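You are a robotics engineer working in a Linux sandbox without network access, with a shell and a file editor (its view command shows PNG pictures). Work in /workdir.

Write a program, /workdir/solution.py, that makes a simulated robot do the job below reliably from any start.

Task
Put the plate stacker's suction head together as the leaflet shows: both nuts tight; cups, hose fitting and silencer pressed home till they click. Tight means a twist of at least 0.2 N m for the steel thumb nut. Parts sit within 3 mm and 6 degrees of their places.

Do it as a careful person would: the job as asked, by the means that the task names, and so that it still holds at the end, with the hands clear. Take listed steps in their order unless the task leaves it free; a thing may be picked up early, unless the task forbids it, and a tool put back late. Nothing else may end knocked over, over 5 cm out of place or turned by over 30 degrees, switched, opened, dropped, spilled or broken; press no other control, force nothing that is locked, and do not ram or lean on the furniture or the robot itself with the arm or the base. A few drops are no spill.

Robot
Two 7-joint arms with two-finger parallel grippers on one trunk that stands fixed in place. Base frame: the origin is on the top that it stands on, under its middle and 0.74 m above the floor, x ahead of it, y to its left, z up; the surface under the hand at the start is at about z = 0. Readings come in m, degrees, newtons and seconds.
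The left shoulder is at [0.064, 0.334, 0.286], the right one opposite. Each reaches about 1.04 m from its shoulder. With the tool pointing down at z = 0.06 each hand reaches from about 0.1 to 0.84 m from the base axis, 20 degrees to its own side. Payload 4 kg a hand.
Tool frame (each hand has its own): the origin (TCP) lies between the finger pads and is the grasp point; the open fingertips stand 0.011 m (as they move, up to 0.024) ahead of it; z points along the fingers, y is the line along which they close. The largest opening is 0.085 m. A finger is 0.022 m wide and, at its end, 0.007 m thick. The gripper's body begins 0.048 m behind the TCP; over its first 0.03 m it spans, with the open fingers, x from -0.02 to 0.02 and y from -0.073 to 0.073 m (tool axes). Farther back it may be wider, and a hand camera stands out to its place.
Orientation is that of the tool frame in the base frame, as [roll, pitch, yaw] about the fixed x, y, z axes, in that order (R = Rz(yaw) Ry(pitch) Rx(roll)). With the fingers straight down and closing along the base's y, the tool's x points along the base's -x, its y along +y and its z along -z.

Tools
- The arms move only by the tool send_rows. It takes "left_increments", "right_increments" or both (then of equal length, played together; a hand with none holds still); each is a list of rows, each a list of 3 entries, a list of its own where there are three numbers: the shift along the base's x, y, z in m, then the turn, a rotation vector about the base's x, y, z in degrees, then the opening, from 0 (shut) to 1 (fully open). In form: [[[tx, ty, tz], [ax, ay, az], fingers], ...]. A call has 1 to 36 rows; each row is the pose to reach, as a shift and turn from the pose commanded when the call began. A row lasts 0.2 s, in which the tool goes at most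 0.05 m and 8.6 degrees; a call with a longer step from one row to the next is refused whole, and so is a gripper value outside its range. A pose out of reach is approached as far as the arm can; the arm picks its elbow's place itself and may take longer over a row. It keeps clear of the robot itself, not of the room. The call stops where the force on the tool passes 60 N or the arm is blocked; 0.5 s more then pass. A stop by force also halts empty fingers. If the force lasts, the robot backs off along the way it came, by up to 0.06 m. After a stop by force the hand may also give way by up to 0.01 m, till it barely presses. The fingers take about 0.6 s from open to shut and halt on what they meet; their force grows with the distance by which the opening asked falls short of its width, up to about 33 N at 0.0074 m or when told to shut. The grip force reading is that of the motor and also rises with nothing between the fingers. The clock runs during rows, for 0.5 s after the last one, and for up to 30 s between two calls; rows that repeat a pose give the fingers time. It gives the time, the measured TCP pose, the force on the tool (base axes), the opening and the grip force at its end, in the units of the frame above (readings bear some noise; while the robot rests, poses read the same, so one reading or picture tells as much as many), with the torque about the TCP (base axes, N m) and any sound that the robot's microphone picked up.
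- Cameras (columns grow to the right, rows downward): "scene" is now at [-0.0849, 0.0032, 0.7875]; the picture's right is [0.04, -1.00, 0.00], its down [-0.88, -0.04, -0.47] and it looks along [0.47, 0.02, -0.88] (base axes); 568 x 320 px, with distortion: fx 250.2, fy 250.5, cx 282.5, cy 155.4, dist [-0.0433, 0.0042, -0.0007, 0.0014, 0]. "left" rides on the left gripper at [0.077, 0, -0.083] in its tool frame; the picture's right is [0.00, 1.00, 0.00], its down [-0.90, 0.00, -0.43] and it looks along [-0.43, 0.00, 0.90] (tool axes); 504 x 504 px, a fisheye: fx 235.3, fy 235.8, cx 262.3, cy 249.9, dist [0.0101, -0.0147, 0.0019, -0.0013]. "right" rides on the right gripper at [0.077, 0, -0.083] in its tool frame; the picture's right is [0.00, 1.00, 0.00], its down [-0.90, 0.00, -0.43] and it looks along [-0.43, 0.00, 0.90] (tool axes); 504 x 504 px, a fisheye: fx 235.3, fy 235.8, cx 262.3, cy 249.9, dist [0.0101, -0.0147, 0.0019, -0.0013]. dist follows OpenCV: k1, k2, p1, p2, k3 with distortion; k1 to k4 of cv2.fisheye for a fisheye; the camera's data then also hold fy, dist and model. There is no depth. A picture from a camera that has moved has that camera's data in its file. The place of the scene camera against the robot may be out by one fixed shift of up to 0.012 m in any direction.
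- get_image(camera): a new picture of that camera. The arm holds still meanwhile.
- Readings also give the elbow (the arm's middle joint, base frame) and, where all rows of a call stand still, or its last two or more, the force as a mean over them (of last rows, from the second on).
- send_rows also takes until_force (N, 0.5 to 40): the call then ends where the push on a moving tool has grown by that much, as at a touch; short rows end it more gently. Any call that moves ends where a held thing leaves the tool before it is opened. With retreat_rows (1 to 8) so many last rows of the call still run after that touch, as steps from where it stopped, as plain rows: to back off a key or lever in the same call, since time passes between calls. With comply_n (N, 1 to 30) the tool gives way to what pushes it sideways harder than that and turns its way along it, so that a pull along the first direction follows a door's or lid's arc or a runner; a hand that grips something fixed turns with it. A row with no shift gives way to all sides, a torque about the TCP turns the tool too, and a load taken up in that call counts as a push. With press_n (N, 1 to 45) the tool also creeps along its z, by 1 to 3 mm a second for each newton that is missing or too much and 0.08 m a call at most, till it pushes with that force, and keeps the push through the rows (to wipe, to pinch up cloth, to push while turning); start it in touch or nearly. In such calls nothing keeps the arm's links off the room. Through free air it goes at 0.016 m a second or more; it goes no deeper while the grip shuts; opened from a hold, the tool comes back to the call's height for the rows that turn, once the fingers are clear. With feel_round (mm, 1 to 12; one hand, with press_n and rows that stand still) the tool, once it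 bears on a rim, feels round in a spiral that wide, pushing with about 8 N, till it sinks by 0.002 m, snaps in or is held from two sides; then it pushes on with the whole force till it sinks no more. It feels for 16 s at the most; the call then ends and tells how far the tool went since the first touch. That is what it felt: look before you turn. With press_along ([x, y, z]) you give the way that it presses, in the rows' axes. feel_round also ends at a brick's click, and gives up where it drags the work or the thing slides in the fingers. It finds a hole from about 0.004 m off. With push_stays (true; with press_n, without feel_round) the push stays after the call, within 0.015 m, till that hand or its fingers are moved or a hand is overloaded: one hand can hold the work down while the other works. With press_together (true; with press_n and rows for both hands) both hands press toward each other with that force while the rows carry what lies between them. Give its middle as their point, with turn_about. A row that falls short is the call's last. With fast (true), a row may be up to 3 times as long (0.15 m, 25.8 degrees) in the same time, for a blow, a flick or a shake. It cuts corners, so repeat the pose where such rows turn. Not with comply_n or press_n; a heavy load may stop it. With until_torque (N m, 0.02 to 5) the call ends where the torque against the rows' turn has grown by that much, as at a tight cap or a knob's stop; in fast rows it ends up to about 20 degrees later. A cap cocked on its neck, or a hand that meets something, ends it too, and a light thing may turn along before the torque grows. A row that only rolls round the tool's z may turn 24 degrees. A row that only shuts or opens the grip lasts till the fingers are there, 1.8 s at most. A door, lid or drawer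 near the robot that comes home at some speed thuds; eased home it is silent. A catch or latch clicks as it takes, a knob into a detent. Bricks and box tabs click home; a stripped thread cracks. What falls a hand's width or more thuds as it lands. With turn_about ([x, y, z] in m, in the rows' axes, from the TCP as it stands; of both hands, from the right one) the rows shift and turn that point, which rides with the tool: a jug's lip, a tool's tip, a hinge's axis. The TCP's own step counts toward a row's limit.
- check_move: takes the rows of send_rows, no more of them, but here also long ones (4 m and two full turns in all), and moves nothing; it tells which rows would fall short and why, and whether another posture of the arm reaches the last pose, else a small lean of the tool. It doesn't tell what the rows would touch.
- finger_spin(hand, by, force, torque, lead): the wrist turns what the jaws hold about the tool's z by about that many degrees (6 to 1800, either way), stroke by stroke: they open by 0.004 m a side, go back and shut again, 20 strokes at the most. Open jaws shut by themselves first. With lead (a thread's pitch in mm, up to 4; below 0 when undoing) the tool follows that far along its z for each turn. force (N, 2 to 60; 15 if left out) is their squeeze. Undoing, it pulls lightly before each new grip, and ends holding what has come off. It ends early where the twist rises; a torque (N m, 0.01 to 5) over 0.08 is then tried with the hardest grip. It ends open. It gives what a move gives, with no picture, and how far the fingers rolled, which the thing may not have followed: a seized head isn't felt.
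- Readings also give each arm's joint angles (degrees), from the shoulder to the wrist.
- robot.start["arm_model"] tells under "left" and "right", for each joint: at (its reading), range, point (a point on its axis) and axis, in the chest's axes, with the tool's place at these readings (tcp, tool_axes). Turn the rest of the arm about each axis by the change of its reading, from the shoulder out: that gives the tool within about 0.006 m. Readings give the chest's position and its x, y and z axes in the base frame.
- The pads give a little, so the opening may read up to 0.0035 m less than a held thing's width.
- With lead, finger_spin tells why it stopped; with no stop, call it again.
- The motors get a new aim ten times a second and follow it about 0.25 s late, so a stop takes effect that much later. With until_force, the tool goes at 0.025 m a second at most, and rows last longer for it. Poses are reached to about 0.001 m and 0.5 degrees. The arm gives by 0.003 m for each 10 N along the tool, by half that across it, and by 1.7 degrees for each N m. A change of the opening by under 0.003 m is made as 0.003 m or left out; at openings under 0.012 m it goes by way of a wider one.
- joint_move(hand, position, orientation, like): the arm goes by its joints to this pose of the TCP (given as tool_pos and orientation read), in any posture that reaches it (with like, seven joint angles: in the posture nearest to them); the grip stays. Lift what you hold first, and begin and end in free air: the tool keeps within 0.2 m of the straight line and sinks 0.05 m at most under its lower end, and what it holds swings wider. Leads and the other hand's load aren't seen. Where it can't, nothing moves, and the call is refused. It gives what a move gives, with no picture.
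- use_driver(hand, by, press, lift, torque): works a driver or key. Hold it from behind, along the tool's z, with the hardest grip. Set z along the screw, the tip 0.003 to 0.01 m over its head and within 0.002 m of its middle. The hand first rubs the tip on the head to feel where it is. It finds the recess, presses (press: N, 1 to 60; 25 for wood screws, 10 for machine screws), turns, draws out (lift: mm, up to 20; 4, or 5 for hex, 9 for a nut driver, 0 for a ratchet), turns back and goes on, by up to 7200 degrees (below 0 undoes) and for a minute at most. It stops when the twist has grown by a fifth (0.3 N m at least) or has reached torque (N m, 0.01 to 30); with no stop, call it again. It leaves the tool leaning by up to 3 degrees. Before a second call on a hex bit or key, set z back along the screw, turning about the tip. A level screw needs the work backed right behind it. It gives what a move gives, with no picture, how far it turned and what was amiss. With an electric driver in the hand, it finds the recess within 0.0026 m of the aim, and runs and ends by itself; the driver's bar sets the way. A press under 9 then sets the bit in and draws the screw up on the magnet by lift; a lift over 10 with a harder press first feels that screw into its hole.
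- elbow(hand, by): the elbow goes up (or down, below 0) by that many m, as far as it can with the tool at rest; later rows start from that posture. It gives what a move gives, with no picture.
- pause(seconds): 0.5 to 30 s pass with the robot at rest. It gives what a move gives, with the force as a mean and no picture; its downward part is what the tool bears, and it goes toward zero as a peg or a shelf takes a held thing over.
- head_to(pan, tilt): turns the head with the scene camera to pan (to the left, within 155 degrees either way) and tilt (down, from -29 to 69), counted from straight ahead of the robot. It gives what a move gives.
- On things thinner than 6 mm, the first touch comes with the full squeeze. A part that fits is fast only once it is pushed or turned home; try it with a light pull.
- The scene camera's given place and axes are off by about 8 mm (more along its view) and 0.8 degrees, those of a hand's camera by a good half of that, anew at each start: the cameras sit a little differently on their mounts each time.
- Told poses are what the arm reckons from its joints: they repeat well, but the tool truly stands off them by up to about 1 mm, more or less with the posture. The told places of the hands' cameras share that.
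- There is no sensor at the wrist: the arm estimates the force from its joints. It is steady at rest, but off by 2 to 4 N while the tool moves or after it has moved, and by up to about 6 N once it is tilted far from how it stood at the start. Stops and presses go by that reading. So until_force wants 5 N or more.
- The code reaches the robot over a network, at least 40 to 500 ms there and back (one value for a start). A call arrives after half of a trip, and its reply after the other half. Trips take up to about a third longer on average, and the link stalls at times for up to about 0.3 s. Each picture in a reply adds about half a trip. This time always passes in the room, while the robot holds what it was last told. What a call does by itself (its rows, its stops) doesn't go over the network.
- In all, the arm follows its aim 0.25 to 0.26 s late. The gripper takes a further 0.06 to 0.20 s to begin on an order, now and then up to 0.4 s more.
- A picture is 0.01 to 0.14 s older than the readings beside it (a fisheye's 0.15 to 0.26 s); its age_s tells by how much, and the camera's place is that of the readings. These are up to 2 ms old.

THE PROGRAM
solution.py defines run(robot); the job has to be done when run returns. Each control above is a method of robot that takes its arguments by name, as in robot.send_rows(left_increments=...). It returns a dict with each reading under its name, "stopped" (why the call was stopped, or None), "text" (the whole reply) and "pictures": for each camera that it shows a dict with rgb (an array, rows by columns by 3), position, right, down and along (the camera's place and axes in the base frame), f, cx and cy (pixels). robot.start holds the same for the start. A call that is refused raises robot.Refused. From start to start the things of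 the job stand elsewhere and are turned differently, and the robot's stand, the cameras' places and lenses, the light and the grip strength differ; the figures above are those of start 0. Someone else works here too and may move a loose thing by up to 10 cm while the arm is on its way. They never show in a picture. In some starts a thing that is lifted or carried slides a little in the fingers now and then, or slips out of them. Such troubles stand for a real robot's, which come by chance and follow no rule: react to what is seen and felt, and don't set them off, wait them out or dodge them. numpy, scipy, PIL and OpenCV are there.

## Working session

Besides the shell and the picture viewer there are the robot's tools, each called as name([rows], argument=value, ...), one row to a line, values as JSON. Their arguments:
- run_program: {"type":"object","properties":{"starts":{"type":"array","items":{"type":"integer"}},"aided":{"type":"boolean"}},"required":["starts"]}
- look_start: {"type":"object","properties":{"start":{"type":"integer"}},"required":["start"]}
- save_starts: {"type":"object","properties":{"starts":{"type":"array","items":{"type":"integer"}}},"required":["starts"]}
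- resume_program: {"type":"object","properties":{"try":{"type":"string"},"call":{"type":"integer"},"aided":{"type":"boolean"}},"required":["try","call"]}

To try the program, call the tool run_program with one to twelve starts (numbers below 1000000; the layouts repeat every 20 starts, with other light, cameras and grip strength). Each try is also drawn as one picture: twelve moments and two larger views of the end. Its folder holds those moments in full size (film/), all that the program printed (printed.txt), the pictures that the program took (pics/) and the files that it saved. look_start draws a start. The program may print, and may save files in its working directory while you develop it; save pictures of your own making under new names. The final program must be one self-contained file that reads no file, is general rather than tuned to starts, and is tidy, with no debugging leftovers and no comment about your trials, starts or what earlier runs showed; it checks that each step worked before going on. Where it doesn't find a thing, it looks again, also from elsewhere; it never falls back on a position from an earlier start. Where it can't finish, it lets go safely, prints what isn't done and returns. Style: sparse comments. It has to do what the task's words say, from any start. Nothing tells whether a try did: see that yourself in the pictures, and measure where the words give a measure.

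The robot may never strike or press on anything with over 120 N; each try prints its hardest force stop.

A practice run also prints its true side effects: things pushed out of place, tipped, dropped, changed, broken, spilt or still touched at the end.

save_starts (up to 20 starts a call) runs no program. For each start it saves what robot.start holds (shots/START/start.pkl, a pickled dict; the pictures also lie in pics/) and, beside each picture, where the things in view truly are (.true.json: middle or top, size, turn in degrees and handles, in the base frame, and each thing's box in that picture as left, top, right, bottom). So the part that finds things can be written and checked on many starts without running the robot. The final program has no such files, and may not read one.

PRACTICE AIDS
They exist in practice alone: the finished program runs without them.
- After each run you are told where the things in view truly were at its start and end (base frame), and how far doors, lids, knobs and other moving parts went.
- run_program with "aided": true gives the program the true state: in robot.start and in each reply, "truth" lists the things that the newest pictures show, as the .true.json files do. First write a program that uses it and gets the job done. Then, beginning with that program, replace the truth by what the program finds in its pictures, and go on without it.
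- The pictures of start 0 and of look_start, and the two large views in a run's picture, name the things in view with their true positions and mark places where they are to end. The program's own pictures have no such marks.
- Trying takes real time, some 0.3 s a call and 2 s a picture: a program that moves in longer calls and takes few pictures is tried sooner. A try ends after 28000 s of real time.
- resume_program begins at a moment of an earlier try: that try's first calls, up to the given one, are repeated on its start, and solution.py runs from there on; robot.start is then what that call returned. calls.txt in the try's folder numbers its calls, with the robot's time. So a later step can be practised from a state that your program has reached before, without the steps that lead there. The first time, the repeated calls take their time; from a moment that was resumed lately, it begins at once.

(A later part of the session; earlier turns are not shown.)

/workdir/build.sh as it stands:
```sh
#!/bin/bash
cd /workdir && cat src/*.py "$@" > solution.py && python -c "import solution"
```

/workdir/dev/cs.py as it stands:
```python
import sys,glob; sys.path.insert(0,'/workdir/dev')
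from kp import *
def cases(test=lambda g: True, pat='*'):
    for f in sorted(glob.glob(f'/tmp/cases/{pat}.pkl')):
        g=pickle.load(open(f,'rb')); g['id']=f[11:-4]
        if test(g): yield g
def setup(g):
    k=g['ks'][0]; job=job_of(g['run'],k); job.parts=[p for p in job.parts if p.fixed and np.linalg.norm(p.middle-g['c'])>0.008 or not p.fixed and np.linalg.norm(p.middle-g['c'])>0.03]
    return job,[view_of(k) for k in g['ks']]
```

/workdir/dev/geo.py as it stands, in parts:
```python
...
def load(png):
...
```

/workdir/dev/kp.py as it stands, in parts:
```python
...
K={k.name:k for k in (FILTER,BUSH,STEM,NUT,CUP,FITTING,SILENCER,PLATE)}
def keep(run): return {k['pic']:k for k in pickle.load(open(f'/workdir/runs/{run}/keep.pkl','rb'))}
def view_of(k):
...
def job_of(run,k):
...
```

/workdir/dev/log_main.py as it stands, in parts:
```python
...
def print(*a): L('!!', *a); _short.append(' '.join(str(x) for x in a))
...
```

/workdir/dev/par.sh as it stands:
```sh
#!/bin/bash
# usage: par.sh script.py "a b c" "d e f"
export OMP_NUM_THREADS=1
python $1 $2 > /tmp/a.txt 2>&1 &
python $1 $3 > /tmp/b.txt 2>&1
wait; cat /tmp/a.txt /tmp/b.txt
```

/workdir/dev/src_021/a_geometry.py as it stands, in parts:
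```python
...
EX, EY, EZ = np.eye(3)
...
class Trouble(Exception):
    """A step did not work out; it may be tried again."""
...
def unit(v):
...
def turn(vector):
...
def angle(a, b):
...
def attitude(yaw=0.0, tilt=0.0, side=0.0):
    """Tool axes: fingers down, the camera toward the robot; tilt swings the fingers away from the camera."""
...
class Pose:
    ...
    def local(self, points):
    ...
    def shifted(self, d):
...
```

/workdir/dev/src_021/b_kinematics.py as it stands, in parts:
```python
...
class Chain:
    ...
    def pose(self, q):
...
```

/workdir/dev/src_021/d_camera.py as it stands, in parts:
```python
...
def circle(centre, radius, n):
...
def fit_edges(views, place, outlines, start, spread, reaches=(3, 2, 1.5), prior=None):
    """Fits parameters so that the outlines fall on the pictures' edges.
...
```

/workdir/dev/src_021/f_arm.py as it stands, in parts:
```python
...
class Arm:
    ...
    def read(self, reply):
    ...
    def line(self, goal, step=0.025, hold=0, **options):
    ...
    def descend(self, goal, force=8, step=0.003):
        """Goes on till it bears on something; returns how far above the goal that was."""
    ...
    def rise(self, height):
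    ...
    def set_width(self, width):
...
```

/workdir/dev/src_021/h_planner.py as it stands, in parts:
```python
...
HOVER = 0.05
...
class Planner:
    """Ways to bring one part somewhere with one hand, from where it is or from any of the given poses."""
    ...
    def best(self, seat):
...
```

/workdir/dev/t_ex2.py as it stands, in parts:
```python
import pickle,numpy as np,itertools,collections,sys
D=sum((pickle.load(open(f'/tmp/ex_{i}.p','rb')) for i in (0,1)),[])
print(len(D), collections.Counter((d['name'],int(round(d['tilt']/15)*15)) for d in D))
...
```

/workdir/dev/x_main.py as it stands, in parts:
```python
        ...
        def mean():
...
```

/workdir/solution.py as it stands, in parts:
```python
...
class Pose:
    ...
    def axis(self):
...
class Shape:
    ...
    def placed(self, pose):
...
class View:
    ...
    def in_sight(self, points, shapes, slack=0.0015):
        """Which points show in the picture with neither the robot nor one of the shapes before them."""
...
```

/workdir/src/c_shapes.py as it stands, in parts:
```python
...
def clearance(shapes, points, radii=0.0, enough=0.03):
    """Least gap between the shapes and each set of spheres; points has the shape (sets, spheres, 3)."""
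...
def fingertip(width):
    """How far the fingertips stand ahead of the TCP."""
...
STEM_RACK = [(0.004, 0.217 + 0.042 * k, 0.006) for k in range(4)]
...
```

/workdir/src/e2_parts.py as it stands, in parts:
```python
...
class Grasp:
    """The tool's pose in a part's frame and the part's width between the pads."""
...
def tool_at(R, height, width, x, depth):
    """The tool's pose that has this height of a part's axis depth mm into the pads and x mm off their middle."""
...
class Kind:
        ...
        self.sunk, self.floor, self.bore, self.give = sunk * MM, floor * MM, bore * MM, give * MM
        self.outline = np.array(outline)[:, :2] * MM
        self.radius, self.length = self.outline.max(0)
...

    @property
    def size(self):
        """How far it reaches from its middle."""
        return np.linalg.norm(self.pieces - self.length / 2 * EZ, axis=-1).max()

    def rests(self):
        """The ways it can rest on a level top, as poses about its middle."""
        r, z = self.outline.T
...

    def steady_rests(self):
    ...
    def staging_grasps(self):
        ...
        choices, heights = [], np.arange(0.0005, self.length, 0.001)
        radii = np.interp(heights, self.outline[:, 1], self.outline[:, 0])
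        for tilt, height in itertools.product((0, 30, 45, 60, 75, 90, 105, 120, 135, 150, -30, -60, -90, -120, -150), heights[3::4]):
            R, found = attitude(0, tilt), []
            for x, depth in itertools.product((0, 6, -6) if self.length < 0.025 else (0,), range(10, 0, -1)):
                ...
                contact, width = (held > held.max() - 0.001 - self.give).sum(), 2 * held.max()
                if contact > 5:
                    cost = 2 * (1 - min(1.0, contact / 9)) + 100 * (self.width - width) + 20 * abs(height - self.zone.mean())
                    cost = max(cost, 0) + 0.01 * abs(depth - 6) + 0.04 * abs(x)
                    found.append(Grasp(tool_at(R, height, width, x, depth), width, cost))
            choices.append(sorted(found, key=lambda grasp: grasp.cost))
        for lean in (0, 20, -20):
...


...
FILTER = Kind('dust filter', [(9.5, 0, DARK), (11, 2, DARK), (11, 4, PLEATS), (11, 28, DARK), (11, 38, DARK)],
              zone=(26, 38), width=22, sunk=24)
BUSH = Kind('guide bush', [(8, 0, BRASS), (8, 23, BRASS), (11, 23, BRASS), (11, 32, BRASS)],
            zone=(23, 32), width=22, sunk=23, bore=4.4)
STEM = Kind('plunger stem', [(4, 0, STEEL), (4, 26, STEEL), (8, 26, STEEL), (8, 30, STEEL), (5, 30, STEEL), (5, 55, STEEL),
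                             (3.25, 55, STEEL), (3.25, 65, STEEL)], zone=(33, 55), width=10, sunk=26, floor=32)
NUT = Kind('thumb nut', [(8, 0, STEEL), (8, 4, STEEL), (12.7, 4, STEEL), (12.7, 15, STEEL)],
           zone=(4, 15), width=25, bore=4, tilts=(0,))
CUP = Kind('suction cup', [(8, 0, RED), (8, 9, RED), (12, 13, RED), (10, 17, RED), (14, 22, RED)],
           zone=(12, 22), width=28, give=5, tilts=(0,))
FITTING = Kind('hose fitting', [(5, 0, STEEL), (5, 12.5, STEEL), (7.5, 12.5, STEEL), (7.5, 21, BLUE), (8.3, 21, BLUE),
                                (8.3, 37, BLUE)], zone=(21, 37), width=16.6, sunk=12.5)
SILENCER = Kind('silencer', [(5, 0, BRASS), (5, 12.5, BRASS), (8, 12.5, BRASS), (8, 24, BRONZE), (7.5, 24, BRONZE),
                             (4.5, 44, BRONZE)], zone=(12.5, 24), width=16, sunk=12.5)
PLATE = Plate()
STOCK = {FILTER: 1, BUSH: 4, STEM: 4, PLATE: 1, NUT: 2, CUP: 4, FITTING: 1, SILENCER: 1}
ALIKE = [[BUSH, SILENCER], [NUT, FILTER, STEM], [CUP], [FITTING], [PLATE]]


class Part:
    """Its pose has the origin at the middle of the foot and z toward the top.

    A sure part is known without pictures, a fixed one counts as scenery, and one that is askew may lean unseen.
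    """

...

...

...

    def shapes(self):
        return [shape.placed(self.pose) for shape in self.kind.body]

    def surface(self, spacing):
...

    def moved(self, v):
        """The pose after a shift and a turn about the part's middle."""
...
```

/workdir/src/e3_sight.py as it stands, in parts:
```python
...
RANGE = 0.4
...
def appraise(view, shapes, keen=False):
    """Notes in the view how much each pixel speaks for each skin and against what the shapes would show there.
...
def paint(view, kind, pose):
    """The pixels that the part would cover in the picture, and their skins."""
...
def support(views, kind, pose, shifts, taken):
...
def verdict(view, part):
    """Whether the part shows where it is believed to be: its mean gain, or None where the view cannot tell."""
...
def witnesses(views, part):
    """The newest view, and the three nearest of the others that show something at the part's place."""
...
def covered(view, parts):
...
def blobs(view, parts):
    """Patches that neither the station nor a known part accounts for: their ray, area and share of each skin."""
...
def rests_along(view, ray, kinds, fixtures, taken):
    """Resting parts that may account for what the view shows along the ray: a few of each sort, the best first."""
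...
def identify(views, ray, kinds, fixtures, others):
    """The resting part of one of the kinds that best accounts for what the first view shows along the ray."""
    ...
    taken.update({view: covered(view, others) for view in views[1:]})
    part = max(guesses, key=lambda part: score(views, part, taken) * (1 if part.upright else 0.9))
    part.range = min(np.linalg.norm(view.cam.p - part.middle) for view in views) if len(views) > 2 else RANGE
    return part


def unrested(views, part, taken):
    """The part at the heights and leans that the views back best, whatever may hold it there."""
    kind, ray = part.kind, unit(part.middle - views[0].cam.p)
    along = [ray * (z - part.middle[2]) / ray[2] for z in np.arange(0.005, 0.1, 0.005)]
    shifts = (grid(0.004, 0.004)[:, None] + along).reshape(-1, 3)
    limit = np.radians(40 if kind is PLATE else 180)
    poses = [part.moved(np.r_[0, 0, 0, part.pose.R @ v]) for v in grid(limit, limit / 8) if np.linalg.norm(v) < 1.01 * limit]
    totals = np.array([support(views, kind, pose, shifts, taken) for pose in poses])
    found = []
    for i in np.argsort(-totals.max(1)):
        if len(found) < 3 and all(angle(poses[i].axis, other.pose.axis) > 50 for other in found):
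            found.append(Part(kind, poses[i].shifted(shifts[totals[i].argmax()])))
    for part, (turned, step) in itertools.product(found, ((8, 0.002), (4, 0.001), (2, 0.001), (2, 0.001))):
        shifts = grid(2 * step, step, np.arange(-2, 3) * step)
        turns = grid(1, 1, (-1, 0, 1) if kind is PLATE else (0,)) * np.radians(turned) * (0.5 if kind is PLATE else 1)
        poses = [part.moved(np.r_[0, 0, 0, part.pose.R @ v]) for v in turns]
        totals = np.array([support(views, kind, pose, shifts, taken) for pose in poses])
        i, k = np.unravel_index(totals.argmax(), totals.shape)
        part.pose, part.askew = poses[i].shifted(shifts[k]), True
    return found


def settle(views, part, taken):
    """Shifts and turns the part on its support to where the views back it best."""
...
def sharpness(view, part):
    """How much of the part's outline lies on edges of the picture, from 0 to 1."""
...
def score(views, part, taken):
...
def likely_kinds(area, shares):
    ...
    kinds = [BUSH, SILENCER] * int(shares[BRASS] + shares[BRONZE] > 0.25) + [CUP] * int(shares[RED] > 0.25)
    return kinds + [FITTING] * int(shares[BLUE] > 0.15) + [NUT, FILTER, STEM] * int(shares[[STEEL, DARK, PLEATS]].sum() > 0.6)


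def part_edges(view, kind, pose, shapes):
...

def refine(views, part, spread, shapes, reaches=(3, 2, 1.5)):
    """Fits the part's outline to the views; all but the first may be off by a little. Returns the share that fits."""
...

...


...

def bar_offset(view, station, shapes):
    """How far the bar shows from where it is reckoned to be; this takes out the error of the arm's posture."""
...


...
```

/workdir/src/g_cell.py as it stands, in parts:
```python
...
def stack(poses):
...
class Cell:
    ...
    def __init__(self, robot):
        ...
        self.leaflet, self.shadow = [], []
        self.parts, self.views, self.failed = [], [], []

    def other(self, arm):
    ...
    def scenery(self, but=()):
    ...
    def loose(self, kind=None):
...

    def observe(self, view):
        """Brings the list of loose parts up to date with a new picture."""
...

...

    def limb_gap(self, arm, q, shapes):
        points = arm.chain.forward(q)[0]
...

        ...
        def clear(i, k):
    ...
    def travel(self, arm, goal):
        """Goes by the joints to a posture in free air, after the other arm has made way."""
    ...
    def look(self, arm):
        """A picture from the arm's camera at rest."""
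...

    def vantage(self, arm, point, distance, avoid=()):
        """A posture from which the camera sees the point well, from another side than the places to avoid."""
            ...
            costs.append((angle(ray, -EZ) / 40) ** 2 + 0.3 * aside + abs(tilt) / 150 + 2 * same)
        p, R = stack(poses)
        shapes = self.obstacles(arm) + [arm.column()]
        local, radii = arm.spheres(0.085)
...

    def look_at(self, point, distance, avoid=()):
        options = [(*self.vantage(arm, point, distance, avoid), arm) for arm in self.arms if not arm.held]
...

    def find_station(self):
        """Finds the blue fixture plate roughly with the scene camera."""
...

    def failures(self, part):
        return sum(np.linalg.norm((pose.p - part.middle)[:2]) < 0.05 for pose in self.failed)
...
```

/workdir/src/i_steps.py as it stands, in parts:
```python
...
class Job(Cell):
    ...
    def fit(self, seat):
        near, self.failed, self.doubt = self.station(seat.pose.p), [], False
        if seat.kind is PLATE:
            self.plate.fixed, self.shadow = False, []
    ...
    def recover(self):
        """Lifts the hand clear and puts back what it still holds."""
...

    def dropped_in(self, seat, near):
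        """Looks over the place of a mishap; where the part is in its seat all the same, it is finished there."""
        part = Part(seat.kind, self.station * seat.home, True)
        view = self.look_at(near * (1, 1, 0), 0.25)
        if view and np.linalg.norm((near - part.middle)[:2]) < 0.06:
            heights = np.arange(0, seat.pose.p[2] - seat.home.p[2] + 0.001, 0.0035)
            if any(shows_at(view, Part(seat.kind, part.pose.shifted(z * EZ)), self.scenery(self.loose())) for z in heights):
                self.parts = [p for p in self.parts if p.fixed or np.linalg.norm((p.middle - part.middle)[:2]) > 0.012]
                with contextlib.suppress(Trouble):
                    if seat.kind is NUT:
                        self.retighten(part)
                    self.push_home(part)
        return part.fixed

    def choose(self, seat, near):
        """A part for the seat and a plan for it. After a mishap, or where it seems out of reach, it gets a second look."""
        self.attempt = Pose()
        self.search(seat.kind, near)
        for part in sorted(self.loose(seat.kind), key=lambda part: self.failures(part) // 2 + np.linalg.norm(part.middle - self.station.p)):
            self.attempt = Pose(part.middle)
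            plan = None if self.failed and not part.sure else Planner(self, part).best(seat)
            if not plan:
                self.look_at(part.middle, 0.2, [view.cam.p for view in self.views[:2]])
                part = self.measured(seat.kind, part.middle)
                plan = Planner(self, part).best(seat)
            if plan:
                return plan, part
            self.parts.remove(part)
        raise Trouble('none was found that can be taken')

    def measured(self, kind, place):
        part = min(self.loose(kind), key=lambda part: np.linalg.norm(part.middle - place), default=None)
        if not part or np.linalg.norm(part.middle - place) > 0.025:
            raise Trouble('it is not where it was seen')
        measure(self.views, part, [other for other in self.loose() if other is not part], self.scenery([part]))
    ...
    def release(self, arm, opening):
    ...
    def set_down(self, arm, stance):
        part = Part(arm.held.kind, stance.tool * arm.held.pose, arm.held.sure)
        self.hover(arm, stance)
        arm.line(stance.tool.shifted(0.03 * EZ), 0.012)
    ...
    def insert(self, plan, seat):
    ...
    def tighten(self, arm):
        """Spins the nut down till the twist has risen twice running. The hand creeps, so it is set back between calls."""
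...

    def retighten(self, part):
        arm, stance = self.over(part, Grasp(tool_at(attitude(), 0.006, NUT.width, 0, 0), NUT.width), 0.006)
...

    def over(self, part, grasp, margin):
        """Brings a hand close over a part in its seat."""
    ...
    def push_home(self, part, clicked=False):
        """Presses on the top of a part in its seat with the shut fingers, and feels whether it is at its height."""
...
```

```bash
cd /workdir && python3 - <<'EOF'
import re
def sub(path, old, new, count=1):
    s=open(path).read()
    assert old in s, (path, old[:60])
    open(path,'w').write(s.replace(old,new,count))
def between(path, a, b, new):
    s=open(path).read(); i=s.index(a); j=s.index(b,i) if b else len(s)
    open(path,'w').write(s[:i]+new+s[j:])

# ---- e2: widest check
sub('src/e2_parts.py', """        radii = np.interp(heights, self.outline[:, 1], self.outline[:, 0])
""", """        radii = np.interp(heights, self.outline[:, 1], self.outline[:, 0])
        skin = np.vstack([circle(z * EZ, r, 24)[0] for r, z in zip(radii, heights)])
""")
sub('src/e2_parts.py', """                if contact > 5:
                    cost = 2 * (1 - min(1.0, contact / 9)) + 100 * (self.width - width) + 20 * abs(height - self.zone.mean())
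                    cost = max(cost, 0) + 0.01 * abs(depth - 6) + 0.04 * abs(x)
                    found.append(Grasp(tool_at(R, height, width, x, depth), width, cost))
""", """                tool = tool_at(R, height, width, x, depth)
                aside, across, ahead = tool.local(skin).T
                widest = across[(np.abs(aside) < 0.0118) & (ahead < fingertip(width) + 0.0008)].max()
                if contact > 5 and widest < width / 2 + 0.0006 + self.give:
                    cost = 2 * (1 - min(1.0, contact / 9)) + 100 * (self.width - width) + 20 * abs(height - self.zone.mean())
                    found.append(Grasp(tool, width, max(cost, 0) + 0.01 * abs(depth - 6) + 0.04 * abs(x)))
""")
sub('src/e2_parts.py', """ALIKE = [[BUSH, SILENCER], [NUT, FILTER, STEM], [CUP], [FITTING], [PLATE]]
""", """GREY = [NUT, FILTER, STEM]
ALIKE = {kind: kinds for kinds in ([BUSH, SILENCER], GREY, [CUP], [FITTING], [PLATE]) for kind in kinds}
""")
sub('src/e2_parts.py', """    A sure part is known without pictures, a fixed one counts as scenery, and one that is askew may lean unseen.
""", """    A sure part needs no closer look, a fixed one counts as scenery, and one that is askew leans on something.
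""")

# ---- e3
between('src/e3_sight.py', "    part = max(guesses, key=lambda part: score(", "def unrested", '''    part = max(guesses, key=lambda part: score(views, part, taken) * (1 if part.upright else 0.9))
    part.range = min(np.linalg.norm(view.cam.p - part.middle) for view in views) if len(views) > 2 else RANGE
    return part if part.kind not in GREY or any(shows_at(view, part, fixtures) for view in views) else None


def scrutinise(views, suspect, kinds, fixtures, others):
    """The part, at rest or leaning, that views from several sides show at the suspect's place, if there is one."""
    taken = {view: covered(view, others) for view in views}
    shapes = fixtures + [shape for other in others for shape in other.shapes()]
    guesses = [Part(suspect.kind, suspect.pose)] + rests_along(views[0], unit(suspect.middle - views[0].cam.p), kinds, fixtures, taken)
    guesses.sort(key=lambda part: -settle(views, part, taken))
    for kind in {part.kind for part in guesses}:
        guesses += unrested(views, next(part for part in guesses if part.kind is kind), taken)
    merits = {}
    for part in guesses:
        share = refine(views, part, shapes)
        sunk = min(clearance(shapes, part.surface(0.004)[None])[0] + 0.0015, 0)
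        colour = support(views, part.kind, part.pose, np.zeros((1, 3)), taken)[0]
        if share > 0.35 and colour > 0:
            merits[part] = colour * share ** 1.5 * np.exp(sunk / 0.006) * (0.88 if part.askew else 1)
    return max(merits, key=merits.get, default=None)


''')
sub('src/e3_sight.py', "[NUT, FILTER, STEM] * int(", "GREY * int(")
between('src/e3_sight.py', "def refine(", "def bar_offset", '''def refine(views, part, shapes, spread=None, reaches=(3, 2, 1.5)):
    """Fits the part's outline to the views; all but the first may be off by a little. Returns the share that fits."""
    def place(v, i):
        return part.moved(v).shifted(v[3 + 3 * i:6 + 3 * i] * (i > 0)), views[i].cam

    if spread is None:
        spread = np.r_[0.002, 0.002, 0.002 if part.askew else 0.0005, np.radians([4 if part.askew else 0.4] * 2 + [4])]
    spread = np.r_[spread, [0.0005] * 3 * (len(views) - 1)]
    v, share = fit_edges(views, place, lambda v, i: part_edges(views[i], part.kind, place(v, i)[0], shapes),
                         np.zeros(len(spread)), spread, reaches)
    part.pose = part.moved(v)
    return share


def measure(views, part, others, shapes):
    views = witnesses(views, part)
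    if not part.askew and not (part.kind is STEM and part.upright):
        settle(views, part, {view: covered(view, others) for view in views})
    return refine(views[:3], part, shapes)


def shows_at(view, part, shapes):
    """Whether the part's outline shows in the picture at its height, give or take a little."""
    trial = Part(part.kind, part.pose)
    share = refine([view], trial, shapes, np.r_[0.0007, 0.0007, 0.002, np.radians([1, 1, 0.3])], (2.5, 1.5))
    return share > 0.45 and np.linalg.norm(trial.middle - part.middle) < 0.0022


''')

# ---- g
sub('src/g_cell.py', """        self.parts, self.views, self.failed = [], [], []
""", """        self.parts, self.views = [], []
        self.failed, self.cleared, self.viewpoints = [], [], []
""")
between('src/g_cell.py', "    def observe(self", "    def limb_gap", '''    def missing(self, kinds):
        return [kind for kind in kinds if sum(part.sure for part in self.parts if part.kind is kind) < STOCK[kind]]

    def is_new(self, part):
        return (all(shape.distance(part.middle) > 0.002 for other in self.parts for shape in other.shapes())
                and all(np.linalg.norm(part.middle - place) > 0.015 for place in self.cleared))

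    def observe(self, view):
        """Brings the list of loose parts up to date with a new picture."""
        appraise(view, self.scenery(self.loose()))
        self.views = [view] + self.views[:19]
        for part in self.loose():
            gain = verdict(view, part)
            far = np.linalg.norm(part.middle - view.cam.p) / part.range
            if gain is not None and (gain < -1.2 if part.sure else gain < -0.3 or far < (1.1 if gain < 0.8 else 0.9)):
                self.parts.remove(part)
                if gain > -1.5:
                    self.recognise(unit(part.middle - view.cam.p), ALIKE[part.kind])
        for ray, area, shares in blobs(view, self.loose()):
            self.recognise(ray, likely_kinds(area, shares))

    def recognise(self, ray, kinds):
        part = identify(self.views, ray, self.missing(kinds), self.scenery(self.loose()), self.loose())
        if part and (verdict(self.views[0], part) or 0) > 0.8 and self.is_new(part):
            self.parts.append(part)

''')
between('src/g_cell.py', "    def vantage(", "        p, R = stack(poses)\n        shapes = self.obstacles", '''    def vantage(self, arm, point, distance, avoid, slant):
        """A posture from which the camera sees the point well, at that slant and from another side than the places to avoid."""
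        poses, costs = [], []
        for yaw, tilt, aside in itertools.product(range(0, 360, 30), (-25, -10, 5, 20), (0.0, 0.35)):
            R = attitude(yaw, tilt)
            ray = R @ turn(aside * EY) @ arm.mount.axis
            poses.append(Pose(point - distance * ray - R @ arm.mount.p, R))
            same = sum(max(0.0, 1 - angle(ray, point - place) / (30 + slant)) for place in avoid)
            costs.append(((angle(ray, -EZ) - slant) / (40 - slant / 2)) ** 2 + 0.3 * aside + abs(tilt) / 150 + 2 * same)
''')
between('src/g_cell.py', "    def look_at(", "    def find_station", '''    def look_at(self, point, distance, avoid=(), slant=0):
        options = [(*self.vantage(arm, point, distance, avoid, slant), arm) for arm in self.arms if not arm.held]
        for q, cost, arm in sorted(options, key=lambda option: option[1] + 0.5 * option[2].parked):
            if np.isfinite(cost):
                with contextlib.suppress(Trouble):
                    self.travel(arm, q)
                    if arm.width < 0.08:
                        arm.set_width(0.085)
                    return self.look(arm)
        return None

''')
between('src/g_cell.py', "    def failures(", None, '''    def examine(self, suspect):
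        """Looks at a doubtful part from three sides and lists anew what is truly there."""
        views = []
        for slant in (0, 45, 45):
            view = self.look_at(suspect.middle, 0.2, self.viewpoints[-4:] if slant else (), slant)
            if view:
                views.append(appraise(view, self.scenery(self.loose()), keen=True))
                self.viewpoints += [view.cam.p] * bool(slant)
        self.parts = [part for part in self.parts if part is not suspect]
        self.views = views + self.views
        kinds = self.missing(ALIKE[suspect.kind])
        part = views and scrutinise(views, suspect, kinds, self.scenery(self.loose()), self.loose())
        if not part:
            self.cleared.append(suspect.middle)
            return None
        part.sure = True
        self.parts.append(part)
        return part

    def scan(self, kind, point, distance, avoid=()):
        """Looks for a part around the point. After a mishap all that might be the lost one is examined."""
        view = self.look_at(point, distance, avoid)
        if not view:
            return None
        racked = [Part(STEM, self.station * Pose(place), True) for place in STEM_RACK if kind is STEM]
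        self.parts += [part for part in racked if self.is_new(part) and shows_at(view, part, self.scenery())]
        self.observe(view)
        fixtures, others = self.scenery(self.loose()), self.loose()
        for ray, area, shares in list(blobs(appraise(view, fixtures, keen=True), others)) if self.failed else ():
            if kind in likely_kinds(area, shares) and sum(part.kind is kind for part in self.parts) < STOCK[kind]:
                for suspect in rests_along(view, ray, [kind], fixtures, {view: covered(view, others)})[:1]:
                    if self.is_new(suspect) and (verdict(view, suspect) or 0) > 0.5:
                        self.examine(suspect)
        return view

    def failures(self, part):
        return sum(np.linalg.norm((pose.p - part.middle)[:2]) < 0.05 for pose in self.failed)

    def candidates(self, kind, near):
        """The parts of a kind. When those listed run out, the table is searched from near outward, and again from other sides."""
        spots = self.station(np.array(list(itertools.product((-0.3, -0.14, 0.0, 0.15, 0.3), np.linspace(-0.5, 0.5, 6), [0]))))
        spots = sorted([near * (1, 1, 0), *spots], key=lambda spot: np.linalg.norm(spot - near))
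        places, offered = collections.defaultdict(list), []
        for distance, (i, spot) in itertools.product((0.27, 0.22), enumerate(spots)):
            while fresh := [part for part in self.loose(kind) if all(np.linalg.norm(part.middle - p) > 0.015 for p in offered)]:
                part = min(fresh, key=lambda part: self.failures(part) // 2 + np.linalg.norm(part.middle - self.station.p))
                offered.append(part.middle)
                yield part
            if not self.missing([kind]):
                return
            view = self.scan(kind, spot, distance, places[i])
            places[i] += [view.cam.p] if view else []
        self.cleared = []
''')

# ---- i
sub('src/i_steps.py', """        near, self.failed, self.doubt = self.station(seat.pose.p), [], False
""", """        near, self.failed, self.cleared, self.doubt = self.station(seat.pose.p), [], [], False
""")
between('src/i_steps.py', "    def dropped_in(", "    def measured(", '''    def dropped_in(self, seat, near):
        """Looks over the place of a mishap; where the part is in its seat all the same, it is finished there."""
        part = Part(seat.kind, self.station * seat.home, True)
        view = np.linalg.norm((near - part.middle)[:2]) < 0.06 and self.look_at(part.pose.p, 0.22)
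        for z in np.arange(0, seat.pose.p[2] - seat.home.p[2] + 0.001, 0.0035) if view else ():
            if shows_at(view, Part(seat.kind, part.pose.shifted(z * EZ)), self.scenery(self.loose())):
                self.parts = [p for p in self.parts if p.fixed or np.linalg.norm((p.middle - part.middle)[:2]) > 0.012]
                try:
                    if seat.kind is NUT:
                        self.retighten(part, z)
                    self.push_home(part)
                    return True
                except Trouble as trouble:
                    print(f'{seat.kind.name}: {trouble}')
                    self.recover()
                    break
        self.scan(seat.kind, near * (1, 1, 0), 0.25)
        return False

    def choose(self, seat, near):
        """A part for the seat and a plan for it. One that does not stand as it should is examined first."""
        self.attempt = Pose()
        for part in self.candidates(seat.kind, near):
            self.attempt = Pose(part.middle)
            trusted = part.sure and self.failures(part) % 2 == 0 or part.upright and not self.failed
            plan = trusted and Planner(self, part).best(seat)
            if not plan and not (part.kind is STEM and part.upright):
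                part = self.examine(part)
                plan = part and part.kind is seat.kind and Planner(self, part).best(seat)
            if plan:
                return plan, part
        raise Trouble('none was found that can be taken')

''')
between('src/i_steps.py', "    def retighten(", "    def over(", '''    def retighten(self, part, height):
        """Tries a nut on its stud with a light pull and tightens it; one that comes up is listed as loose."""
        arm, stance = self.over(part, Grasp(tool_at(attitude(), 0.006, NUT.width, 0, 0), NUT.width), 0.006)
        if arm.descend(stance.tool) > 0.002:
            raise Trouble('the fingers met something on the way down')
        arm.set_width(0)
        holds = arm.line(stance.tool.shifted(0.007 * EZ), 0.001, until_force=10)['stopped']
        arm.descend(stance.tool)
        if not holds:
            self.release(arm, stance.opening)
            part.pose, self.doubt = part.pose.shifted(height * EZ), True
            self.parts.append(part)
            raise Trouble('it is not on the thread')
        self.tighten(arm)
        arm.rise(HOVER)

''')
EOF
./build.sh && python3 -c "import solution" && grep -n "search\|look_at" src/*.py
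```

```text
src/g_cell.py:190:    def look_at(self, point, distance, avoid=(), slant=0):
src/g_cell.py:261:            view = self.look_at(suspect.middle, 0.2, self.viewpoints[-4:] if slant else (), slant)
src/g_cell.py:278:        view = self.look_at(point, distance, avoid)
src/g_cell.py:296:        """The parts of a kind. When those listed run out, the table is searched from near outward, and again from other sides."""
src/i_steps.py:95:        view = np.linalg.norm((near - part.middle)[:2]) < 0.06 and self.look_at(part.pose.p, 0.22)
```

```bash
cd /workdir && cat > dev/ed.py <<'EOF'
def sub(path, old, new, count=1):
    path='/workdir/src/'+path if '/' not in path else path
    s=open(path).read()
    assert old in s, (path, old[:60])
    open(path,'w').write(s.replace(old,new,count))
def between(path, a, b, new):
    path='/workdir/src/'+path if '/' not in path else path
    s=open(path).read(); i=s.index(a); j=s.index(b,i) if b else len(s)
    open(path,'w').write(s[:i]+new+s[j:])
EOF
python3 - <<'EOF'
import sys; sys.path.insert(0,'dev')
from ed import *
sub('e2_parts.py', """    def shapes(self):
        return [shape.placed(self.pose) for shape in self.kind.body]
""", """    @property
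    def racked(self):
        return self.kind is STEM and self.upright and self.sure

    def shapes(self):
        return [shape.placed(self.pose) for shape in self.kind.body]
""")
sub('e3_sight.py', "not (part.kind is STEM and part.upright):", "not part.racked:")
sub('e3_sight.py', "[Part(suspect.kind, suspect.pose)] + rests_along", "[suspect] + rests_along")
sub('i_steps.py', """            trusted = part.sure and self.failures(part) % 2 == 0 or part.upright and not self.failed
            plan = trusted and Planner(self, part).best(seat)
            if not plan and not (part.kind is STEM and part.upright):
""", """            plan = (part.sure or part.upright and not self.failed) and Planner(self, part).best(seat)
            if not plan and not part.racked:
""")
sub('i_steps.py', """        part = Part(arm.held.kind, stance.tool * arm.held.pose, arm.held.sure)
""", """        part = Part(arm.held.kind, stance.tool * arm.held.pose)
        part.sure = arm.held.sure or part.kind is STEM and part.upright
""")
between('g_cell.py', "    def examine(", "    def failures(", '''    def examine(self, suspect):
        """Looks at a doubtful part from three sides and lists anew what is truly there."""
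        views, place = [], suspect.middle
        for slant in (0, 45, 45):
            view = self.look_at(place, 0.2, self.viewpoints[-5:] if slant else (), slant)
            if view:
                views.append(appraise(view, self.scenery(self.loose()), keen=True))
                self.viewpoints.append(view.cam.p)
        self.views, self.parts = views + self.views, [part for part in self.parts if part is not suspect]
        kinds = self.missing(ALIKE[suspect.kind])
        part = views and scrutinise(views, suspect, kinds, self.scenery(self.loose()), self.loose())
        if not part:
            self.cleared.append(place)
            return None
        part.sure = True
        self.parts.append(part)
        return part

    def scan(self, kind, point, distance, avoid=()):
        """Looks around the point for a missing part, and examines whatever might be one."""
        view = self.look_at(point, distance, avoid)
        if not view:
            return None
        racked = [Part(STEM, self.station * Pose(place), True) for place in STEM_RACK if kind is STEM]
        self.parts += [part for part in racked if self.is_new(part) and shows_at(view, part, self.scenery())]
        self.observe(view)
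        fixtures, others = self.scenery(self.loose()), self.loose()
        for ray, area, shares in list(blobs(appraise(view, fixtures, keen=True), others)):
            if kind in likely_kinds(area, shares) and sum(part.kind is kind for part in self.parts) < STOCK[kind]:
                for suspect in rests_along(view, ray, [kind], fixtures, {view: covered(view, others)})[:1]:
                    if self.is_new(suspect) and (verdict(view, suspect) or 0) > 0.5:
                        self.examine(suspect)
        return view

''')
EOF
./build.sh && cat > dev/t_ph4.py <<'EOF'
"""Suspects that scan would examine in saved views, and what scrutinise says to them."""
import sys; sys.path.insert(0,'/workdir/dev')
from cs import *
import solution as S
shares=[]; _r=S.refine
def rf(views,part,*a,**k):
    r=_r(views,part,*a,**k); shares.append(r); return r
S.refine=rf
for run in sys.argv[2:]:
    ks=keep(run); t0=time.time(); nv=ns=0; done=[]
    for n in sorted(ks)[::int(sys.argv[1])]:
        k=ks[n]
        if n<10 or k['held'] or not k['truth']: continue
        job=job_of(run,k)
        for p in job.parts: p.sure=p.fixed or p.kind is STEM and p.pose.axis[2]>0.99 and abs(p.pose.p[2]-0.006)<0.002
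        before=list(job.parts); w=view_of(k); job.observe(w); nv+=1
        T=[(t['name'].replace('steel ',''),np.array(t['centre'])) for t in k['truth']]
        def true(p): return any(np.linalg.norm(c-p.middle)<0.03 and K.get(nm) in GREY+[PLATE] for nm,c in T)
        for p in job.parts:
            if p not in before and p.kind in GREY+[PLATE] and not true(p): print(run,n,'PLAIN phantom',p.kind.name,np.round(job.station.local(p.middle)*1e3))
        for p in before:
            if p not in job.parts and any(np.linalg.norm(c-p.middle)<0.004 for nm,c in T) and not any(np.linalg.norm(q.middle-p.middle)<0.006 for q in job.parts): print(run,n,'LOST',p.kind.name,p.sure,round(angle(p.pose.axis,EZ)),verdict(w,p),round(np.linalg.norm(p.middle-w.cam.p),2))
        fx,others=job.scenery(job.loose()),job.loose(); kind=GREY[n%3]
        for ray,area,sh in list(blobs(appraise(w,fx,True),others)):
            if kind not in likely_kinds(area,sh): continue
            for s in rests_along(w,ray,[kind],fx,{w:covered(w,others)})[:1]:
                if not(job.is_new(s) and (verdict(w,s) or 0)>0.5): continue
                ns+=1; c=s.middle; v0=verdict(w,s); sp=sharpness(w,s); tr=true(s)
                cand=[m for m in ks if m>=10 and abs(m-n)<14 and not ks[m]['held'] and np.linalg.norm(ks[m]['cam'][0]-c)<0.3 and view_of(ks[m]).in_sight(c[None],[])[0]]
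                ch=[]
                for _ in range(3):
                    rest=[m for m in cand if m not in ch]
                    if rest: ch.append(min(rest,key=lambda m: np.linalg.norm(c-ks[m]['cam'][0])+0.15*sum(max(0,1-angle(c-ks[m]['cam'][0],c-ks[j]['cam'][0])/25) for j in ch)))
                r=None; shares.clear()
                if len(ch)>=2: r=scrutinise([appraise(view_of(ks[m]),fx,True) for m in ch],s,[kind],fx,others)
                print(run,n,'suspect',kind.name,'TRUE' if tr else '',np.round(job.station.local(c)*1e3),'far %.2f verdict %.1f sharp %.2f views %d'%(np.linalg.norm(c-w.cam.p),v0,sp,len(ch)),'max share %.2f'%max(shares,default=0),'ACCEPTED' if r else '')
    print(run,nv,'views',ns,'suspects',round(time.time()-t0),'s',flush=True); del ks
EOF
timeout 570 dev/par.sh dev/t_ph4.py "2 020_start1 020_start5 020_start14" "2 020_start2 020_start8 020_start18"
```

```text
020_start1 10 LOST dust filter False 0 2.1026909351348877 0.17
020_start1 10 suspect dust filter TRUE [ 183. -253.   19.] far 0.17 verdict 2.1 sharp 0.74 views 1 max share 0.00 
020_start1 20 suspect plunger stem  [ 16. -64.  99.] far 0.15 verdict 2.1 sharp 0.29 views 3 max share 0.22 
020_start1 20 suspect plunger stem TRUE [  9. -19.  60.] far 0.16 verdict 1.3 sharp 0.25 views 3 max share 0.23 
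020_start1 32 suspect plunger stem  [  -4. -231.   28.] far 0.38 verdict 1.7 sharp 0.50 views 3 max share 0.41 ACCEPTED
020_start1 46 LOST suction cup False 0 2.9772322177886963 0.36
020_start1 56 LOST suction cup False 0 2.408170223236084 0.32
020_start1 58 suspect dust filter TRUE [ 6. 78. 84.] far 0.16 verdict 1.1 sharp 0.50 views 3 max share 0.18 
020_start1 62 suspect plunger stem  [ -47. -232.   28.] far 0.16 verdict 1.7 sharp 0.31 views 3 max share 0.29 
020_start1 26 views 6 suspects 47 s
020_start5 10 LOST dust filter False 0 2.0393784046173096 0.18
020_start5 10 suspect dust filter TRUE [ 192. -247.   19.] far 0.18 verdict 2.0 sharp 0.75 views 1 max share 0.00 
020_start5 24 suspect thumb nut  [  10. -112.   65.] far 0.25 verdict 1.6 sharp 0.34 views 3 max share 0.37 ACCEPTED
020_start5 54 suspect thumb nut  [ 14. 108.  59.] far 0.16 verdict 3.0 sharp 0.32 views 3 max share 0.26 
020_start5 54 suspect thumb nut  [  14. -108.   65.] far 0.24 verdict 2.6 sharp 0.33 views 3 max share 0.31 
020_start5 60 suspect thumb nut TRUE [ -0. -78.  80.] far 0.17 verdict 2.8 sharp 0.81 views 3 max share 0.57 ACCEPTED
020_start5 27 views 5 suspects 48 s
020_start14 12 suspect thumb nut  [ 21. -98.  65.] far 0.20 verdict 2.5 sharp 0.38 views 3 max share 0.36 ACCEPTED
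020_start14 20 suspect plunger stem  [  10. -109.   60.] far 0.29 verdict 2.0 sharp 0.48 views 3 max share 0.28 
020_start14 26 suspect plunger stem  [   9. -110.   60.] far 0.30 verdict 1.9 sharp 0.46 views 3 max share 0.65 ACCEPTED
020_start14 52 LOST suction cup False 0 2.911357879638672 0.36
020_start14 52 LOST suction cup False 0 2.885775566101074 0.39
020_start14 52 suspect dust filter TRUE [23. 56. 71.] far 0.17 verdict 0.6 sharp 0.52 views 3 max share 0.20 
020_start14 56 suspect plunger stem  [ 26. -98.  60.] far 0.16 verdict 1.3 sharp 0.43 views 3 max share 1.00 ACCEPTED
020_start14 58 suspect dust filter TRUE [ 6. 78. 84.] far 0.16 verdict 0.8 sharp 0.45 views 3 max share 0.18 
020_start14 62 suspect plunger stem TRUE [  8. -86. 105.] far 0.14 verdict 2.1 sharp 0.45 views 3 max share 0.37 ACCEPTED
020_start14 66 suspect thumb nut  [ -41. -224.   33.] far 0.13 verdict 0.8 sharp 0.25 views 3 max share 0.25 
020_start14 29 views 8 suspects 63 s
020_start2 10 LOST guide bush False 0 2.5620014667510986 0.25
020_start2 14 suspect plunger stem  [23. 64. 60.] far 0.17 verdict 1.2 sharp 0.35 views 3 max share 0.30 
020_start2 52 suspect dust filter TRUE [ -0. -79.  92.] far 0.16 verdict 0.8 sharp 0.51 views 3 max share 0.23 
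020_start2 21 views 2 suspects 32 s
020_start8 10 LOST dust filter False 0 1.9780136346817017 0.19
020_start8 12 suspect thumb nut  [  19. -113.   65.] far 0.22 verdict 1.9 sharp 0.32 views 3 max share 0.42 ACCEPTED
020_start8 40 suspect dust filter  [ 10. 110.  63.] far 0.17 verdict 1.7 sharp 0.37 views 3 max share 0.30 
020_start8 46 suspect dust filter TRUE [  4. -78.  84.] far 0.18 verdict 0.7 sharp 0.50 views 3 max share 0.28 
020_start8 50 suspect plunger stem  [ -48. -285.   28.] far 0.17 verdict 1.6 sharp 0.36 views 3 max share 0.30 
020_start8 18 views 4 suspects 38 s
020_start18 10 LOST dust filter False 0 2.4214375019073486 0.17
020_start18 10 suspect dust filter TRUE [-164. -163.   19.] far 0.17 verdict 2.4 sharp 0.73 views 3 max share 0.26 
020_start18 12 LOST suction cup False 0 2.8570117950439453 0.39
020_start18 26 suspect plunger stem  [27.  6. 84.] far 0.11 verdict 1.5 sharp 0.44 views 3 max share 0.28 
020_start18 54 suspect thumb nut TRUE [-24.  36.  65.] far 0.18 verdict 0.7 sharp 0.69 views 3 max share 0.35 
020_start18 62 suspect plunger stem  [   8. -112.   60.] far 0.17 verdict 2.4 sharp 0.26 views 3 max share 0.21 
020_start18 68 suspect plunger stem TRUE [-15. -79. 105.] far 0.14 verdict 1.9 sharp 0.44 views 3 max share 0.39 ACCEPTED
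020_start18 68 suspect plunger stem TRUE [-23.  63.  81.] far 0.22 verdict 1.7 sharp 0.49 views 3 max share 0.26 
020_start18 68 suspect plunger stem TRUE [ 4. 59. 81.] far 0.22 verdict 1.2 sharp 0.40 views 3 max share 0.52 ACCEPTED
020_start18 78 suspect thumb nut  [  18. -347.   33.] far 0.17 verdict 2.2 sharp 0.32 views 3 max share 0.67 ACCEPTED
020_start18 86 suspect plunger stem TRUE [ 16. -24.  81.] far 0.13 verdict 0.8 sharp 0.25 views 3 max share 0.11 
020_start18 86 suspect plunger stem  [25. 73. 60.] far 0.16 verdict 1.5 sharp 0.44 views 3 max share 0.33 
020_start18 92 suspect plunger stem  [  21. -116.   60.] far 0.15 verdict 1.7 sharp 0.37 views 3 max share 0.24 
020_start18 34 views 11 suspects 98 s
```

```bash
cd /workdir && python3 - <<'EOF'
import sys; sys.path.insert(0,'dev')
from ed import *
sub('e3_sight.py', "any(shows_at(view, part, fixtures) for view in views) else None", "any(sharpness(view, part) > 0.55 for view in views) else None")
sub('e3_sight.py', "        if share > 0.35 and colour > 0:", "        if share > 0.35 and colour > 0 and sunk > -0.004:")
import pickle,numpy as np
D=sum((pickle.load(open(f'/tmp/ex_{i}.p','rb')) for i in (0,1)),[])
def merit(h): return max(h['col'],0)*h['share']**1.5*(0.88 if h['free'] else 1)*np.exp(min(h['gap']+1.5,0)/6)
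R=[]
for d in D:
    h=max(d['H'],key=merit); R.append((h['share'],h['sharp'],h['col']/h['area'],h['gap'],d['id'],d['name'],round(d['tilt'])))
for r in sorted(R)[:16]: print(np.round(r[:4],2),r[4:])
print('--')
for r in sorted(R,key=lambda r:r[1])[:12]: print(np.round(r[:4],2),r[4:])
print(np.percentile([r[2] for r in R],[0,1,3,10,50]))
EOF
./build.sh; python3 - <<'EOF'
import re
s=open('/workdir/dev/t_ph4.py').read()
s=s.replace("if len(ch)>=2: r=scrutinise([appraise(view_of(ks[m]),fx,True) for m in ch],s,[kind],fx,others)","V=[appraise(view_of(ks[m]),fx,True) for m in ch]\n                if len(ch)>=2: r=scrutinise(V,s,[kind],fx,others)\n                if not r: continue\n                print('    share %.2f sharp %.2f col %.2f'%(_r(V,r,job.scenery()),np.mean([sharpness(v,r) for v in V]),support(V,kind,r.pose,np.zeros((1,3)),{v:covered(v,others) for v in V})[0]/sum(len(paint(v,kind,r.pose)[0]) for v in V)),r.askew,np.round(job.station.local(r.middle)*1e3),end=' ')")
s=s.replace("if p not in job.parts and any(","if p.kind in GREY and p not in job.parts and any(")
open('/workdir/dev/t_ph4.py','w').write(s)
EOF
timeout 570 dev/par.sh dev/t_ph4.py "1 020_start1 020_start5 020_start14" "1 020_start2 020_start8 020_start18"
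```

```text
[ 0.12  0.22 -0.39 -0.09] ('021_090', 'thumb nut', 0)
[ 0.42  0.59  0.14 -3.19] ('020_006', 'keeper plate', 0)
[ 0.44  0.57  1.86 -2.26] ('020_008', 'keeper plate', 13)
[0.47 0.59 1.69 2.32] ('021_092', 'thumb nut', 90)
[ 0.48  0.63  0.82 -3.62] ('020_004', 'plunger stem', 105)
[ 0.48  0.48  2.72 -0.32] ('021_020', 'suction cup', 0)
[ 0.49  0.47  1.83 -3.81] ('020_007', 'keeper plate', 17)
[ 0.49  0.58  1.87 -0.06] ('021_082', 'plunger stem', 97)
[ 0.5   0.6   1.28 -2.58] ('021_026', 'plunger stem', 45)
[ 0.5   0.57  2.39 -0.18] ('021_011', 'plunger stem', 97)
[0.5  0.58 2.66 0.13] ('021_108', 'suction cup', 0)
[0.53 0.55 2.14 0.26] ('021_022', 'suction cup', 0)
[0.54 0.58 3.   0.22] ('021_021', 'suction cup', 0)
[ 0.55  0.61  2.81 -0.23] ('021_052', 'suction cup', 1)
[ 0.57  0.59  2.76 -0.02] ('021_109', 'suction cup', 0)
[ 0.58  0.65  2.83 -0.07] ('021_110', 'suction cup', 0)
--
[ 0.12  0.22 -0.39 -0.09] ('021_090', 'thumb nut', 0)
[ 0.68  0.47  1.4  -4.  ] ('021_086', 'guide bush', 60)
[ 0.49  0.47  1.83 -3.81] ('020_007', 'keeper plate', 17)
[ 0.48  0.48  2.72 -0.32] ('021_020', 'suction cup', 0)
[0.82 0.53 1.82 0.11] ('021_008', 'hose fitting', 90)
[0.53 0.55 2.14 0.26] ('021_022', 'suction cup', 0)
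[ 0.5   0.57  2.39 -0.18] ('021_011', 'plunger stem', 97)
[ 0.44  0.57  1.86 -2.26] ('020_008', 'keeper plate', 13)
[ 0.49  0.58  1.87 -0.06] ('021_082', 'plunger stem', 97)
[0.59 0.58 2.17 0.05] ('021_012', 'plunger stem', 97)
[0.78 0.58 1.79 0.08] ('021_094', 'thumb nut', 90)
[0.54 0.58 3.   0.22] ('021_021', 'suction cup', 0)
[-0.38727429  0.26326919  0.82259395  1.53618335  2.27591852]
020_start1 54 views 10 suspects 113 s
    share 0.43 sharp 0.60 col 0.33 False [18. 35. 84.] 020_start5 41 suspect plunger stem TRUE [19. 34. 93.] far 0.15 verdict 1.5 sharp 0.50 views 3 max share 0.39 ACCEPTED
    share 0.56 sharp 0.68 col 0.91 False [ -1. -78.  81.] 020_start5 60 suspect thumb nut TRUE [ -0. -78.  80.] far 0.17 verdict 2.8 sharp 0.81 views 3 max share 0.57 ACCEPTED
020_start5 52 views 10 suspects 96 s
    share 0.43 sharp 0.45 col 0.44 False [124. 295.  12.] 020_start14 21 suspect thumb nut  [130. 295.  31.] far 0.15 verdict 0.7 sharp 0.32 views 2 max share 0.54 ACCEPTED
020_start14 58 views 19 suspects 117 s
020_start2 44 views 10 suspects 89 s
020_start8 10 LOST dust filter False 0 1.9780136346817017 0.19
    share 0.47 sharp 0.58 col 0.29 True [   1. -110.   72.] 020_start8 12 suspect thumb nut  [  19. -113.   65.] far 0.22 verdict 1.9 sharp 0.32 views 3 max share 0.42 ACCEPTED
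    share 0.39 sharp 0.44 col 0.13 False [14. 12. 64.] 020_start8 21 suspect thumb nut TRUE [20. 11. 59.] far 0.16 verdict 1.5 sharp 0.45 views 3 max share 0.37 ACCEPTED
020_start8 38 views 10 suspects 82 s
    share 0.40 sharp 0.46 col 0.23 False [-17. -99.  60.] 020_start18 68 suspect plunger stem TRUE [-15. -79. 105.] far 0.14 verdict 1.9 sharp 0.44 views 3 max share 0.39 ACCEPTED
    share 0.46 sharp 0.31 col 0.01 False [14. 52. 59.] 020_start18 83 suspect plunger stem TRUE [33. 51. 84.] far 0.13 verdict 1.2 sharp 0.40 views 3 max share 0.56 ACCEPTED
020_start18 64 views 17 suspects 130 s
```

```bash
cd /workdir && python3 - <<'EOF'
import sys; sys.path.insert(0,'dev')
from ed import *
between('e3_sight.py', "        colour = support(views, part.kind, part.pose, np.zeros((1, 3)), taken)[0]\n", "    return max(merits", """        colour = support(views, part.kind, part.pose, np.zeros((1, 3)), taken)[0]
        if share > 0.35 and sunk > -0.004 and colour > 0.55 * sum(len(paint(view, part.kind, part.pose)[0]) for view in views):
            merits[part] = colour * share ** 1.5 * np.exp(sunk / 0.006) * (0.88 if part.askew else 1)
""")
EOF
./build.sh; cat > dev/t_ex3.py <<'EOF'
"""scrutinise on all cases."""
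import sys; sys.path.insert(0,'/workdir/dev')
from cs import *
part_i,parts_n=int(sys.argv[1]),int(sys.argv[2]); good=n=0
for i,f in enumerate(sorted(glob.glob(f'/tmp/cases/{sys.argv[3] if len(sys.argv)>3 else "0*"}.pkl'))):
    if i%parts_n!=part_i: continue
    g=pickle.load(open(f,'rb')); g['id']=f[11:-4]; kind=K[g['name']]
    if g['plain'] and kind is NUT and i%4>1: continue
    job,views=setup(g); 
    if kind is PLATE: job.shadow=[]
    fx=job.scenery(job.loose()); others=job.loose(); views=views[:3]
    for v in views: appraise(v,fx,True)
    s=Part(kind,Pose(g['c']+(0.002,-0.002,0)-kind.length/2*EZ)); kinds=[k for k in ALIKE[kind] if k is kind or sum(p.kind is k and p.fixed for p in job.parts)<STOCK[k]]
    t0=time.time(); p=scrutinise(views,s,kinds,fx,others); n+=1
    t=min(g['tilt'],180-g['tilt']) if kind is PLATE else g['tilt']
    if p and p.kind is kind and abs(angle(p.pose.axis,EZ)-t)<(3 if kind is PLATE else 9) and np.linalg.norm(p.middle-g['c'])<0.0025: good+=1; continue
    print(g['id'],g['run'],g['name'],round(g['tilt']),np.round(g['local']*1e3),len(views),'->',p and (p.kind.name,round(angle(p.pose.axis,EZ)),np.round((p.middle-g['c'])*1e3,1),p.askew),round(time.time()-t0))
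print(good,n)
EOF
timeout 575 dev/par.sh dev/t_ex3.py "0 2" "1 2"
```

```text
020_004 020_start11 plunger stem 105 [ 1. 35. 63.] 3 -> ('plunger stem', 97, array([ 2.1,  7.3, -3.3]), False) 5
020_006 020_start11 keeper plate 0 [122. 272.  15.] 3 -> None 6
020_014 020_start12 thumb nut 180 [-0. 77. 80.] 2 -> ('thumb nut', 0, array([ 0.3,  0.9, -0.5]), False) 3
020_018 020_start12 thumb nut 180 [-151.   50.    8.] 2 -> ('thumb nut', 0, array([ 2.4,  0.1, -0.6]), False) 2
021_026 021_start10 plunger stem 45 [ 17. 159.  25.] 3 -> ('thumb nut', 69, array([ -1.2,   5.4, -11.3]), True) 9
021_048 021_start13 plunger stem 90 [14. 71. 60.] 3 -> None 4
021_086 021_start4 guide bush 60 [ 14. 157.  13.] 3 -> ('guide bush', 72, array([ 0.7, -1.9, -2.2]), True) 5
021_090 021_start4 thumb nut 0 [ 258. -332.    8.] 3 -> None 3
021_092 021_start4 thumb nut 90 [ 101. -271.   12.] 2 -> ('thumb nut', 0, array([ 4.2, -0.3, -0.1]), False) 2
021_102 021_start7 dust filter 180 [185.  68.  19.] 3 -> ('dust filter', 0, array([ 1. ,  1. , -0.6]), False) 8
64 74
020_007 020_start11 keeper plate 17 [145. 272.  11.] 3 -> ('keeper plate', 12, array([-0. , -0. , -1.7]), True) 4
020_011 020_start12 thumb nut 180 [  67. -130.    8.] 2 -> ('thumb nut', 0, array([ 1.3,  0.1, -0.5]), False) 2
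020_017 020_start12 thumb nut 180 [-151.   51.    8.] 3 -> ('thumb nut', 0, array([ 1.7,  1.1, -1.4]), False) 5
021_043 021_start13 plunger stem 0 [50. 46. 41.] 3 -> None 4
021_059 021_start15 plunger stem 0 [ 12. 187.  37.] 3 -> None 8
021_083 021_start2 keeper plate 175 [89. 80.  8.] 3 -> ('keeper plate', 1, array([-0.5,  0.2, -2.2]), False) 4
021_107 021_start7 thumb nut 90 [125. 124.  12.] 3 -> ('thumb nut', 111, array([ 0.7, -1.7,  1.4]), True) 2
63 70
```

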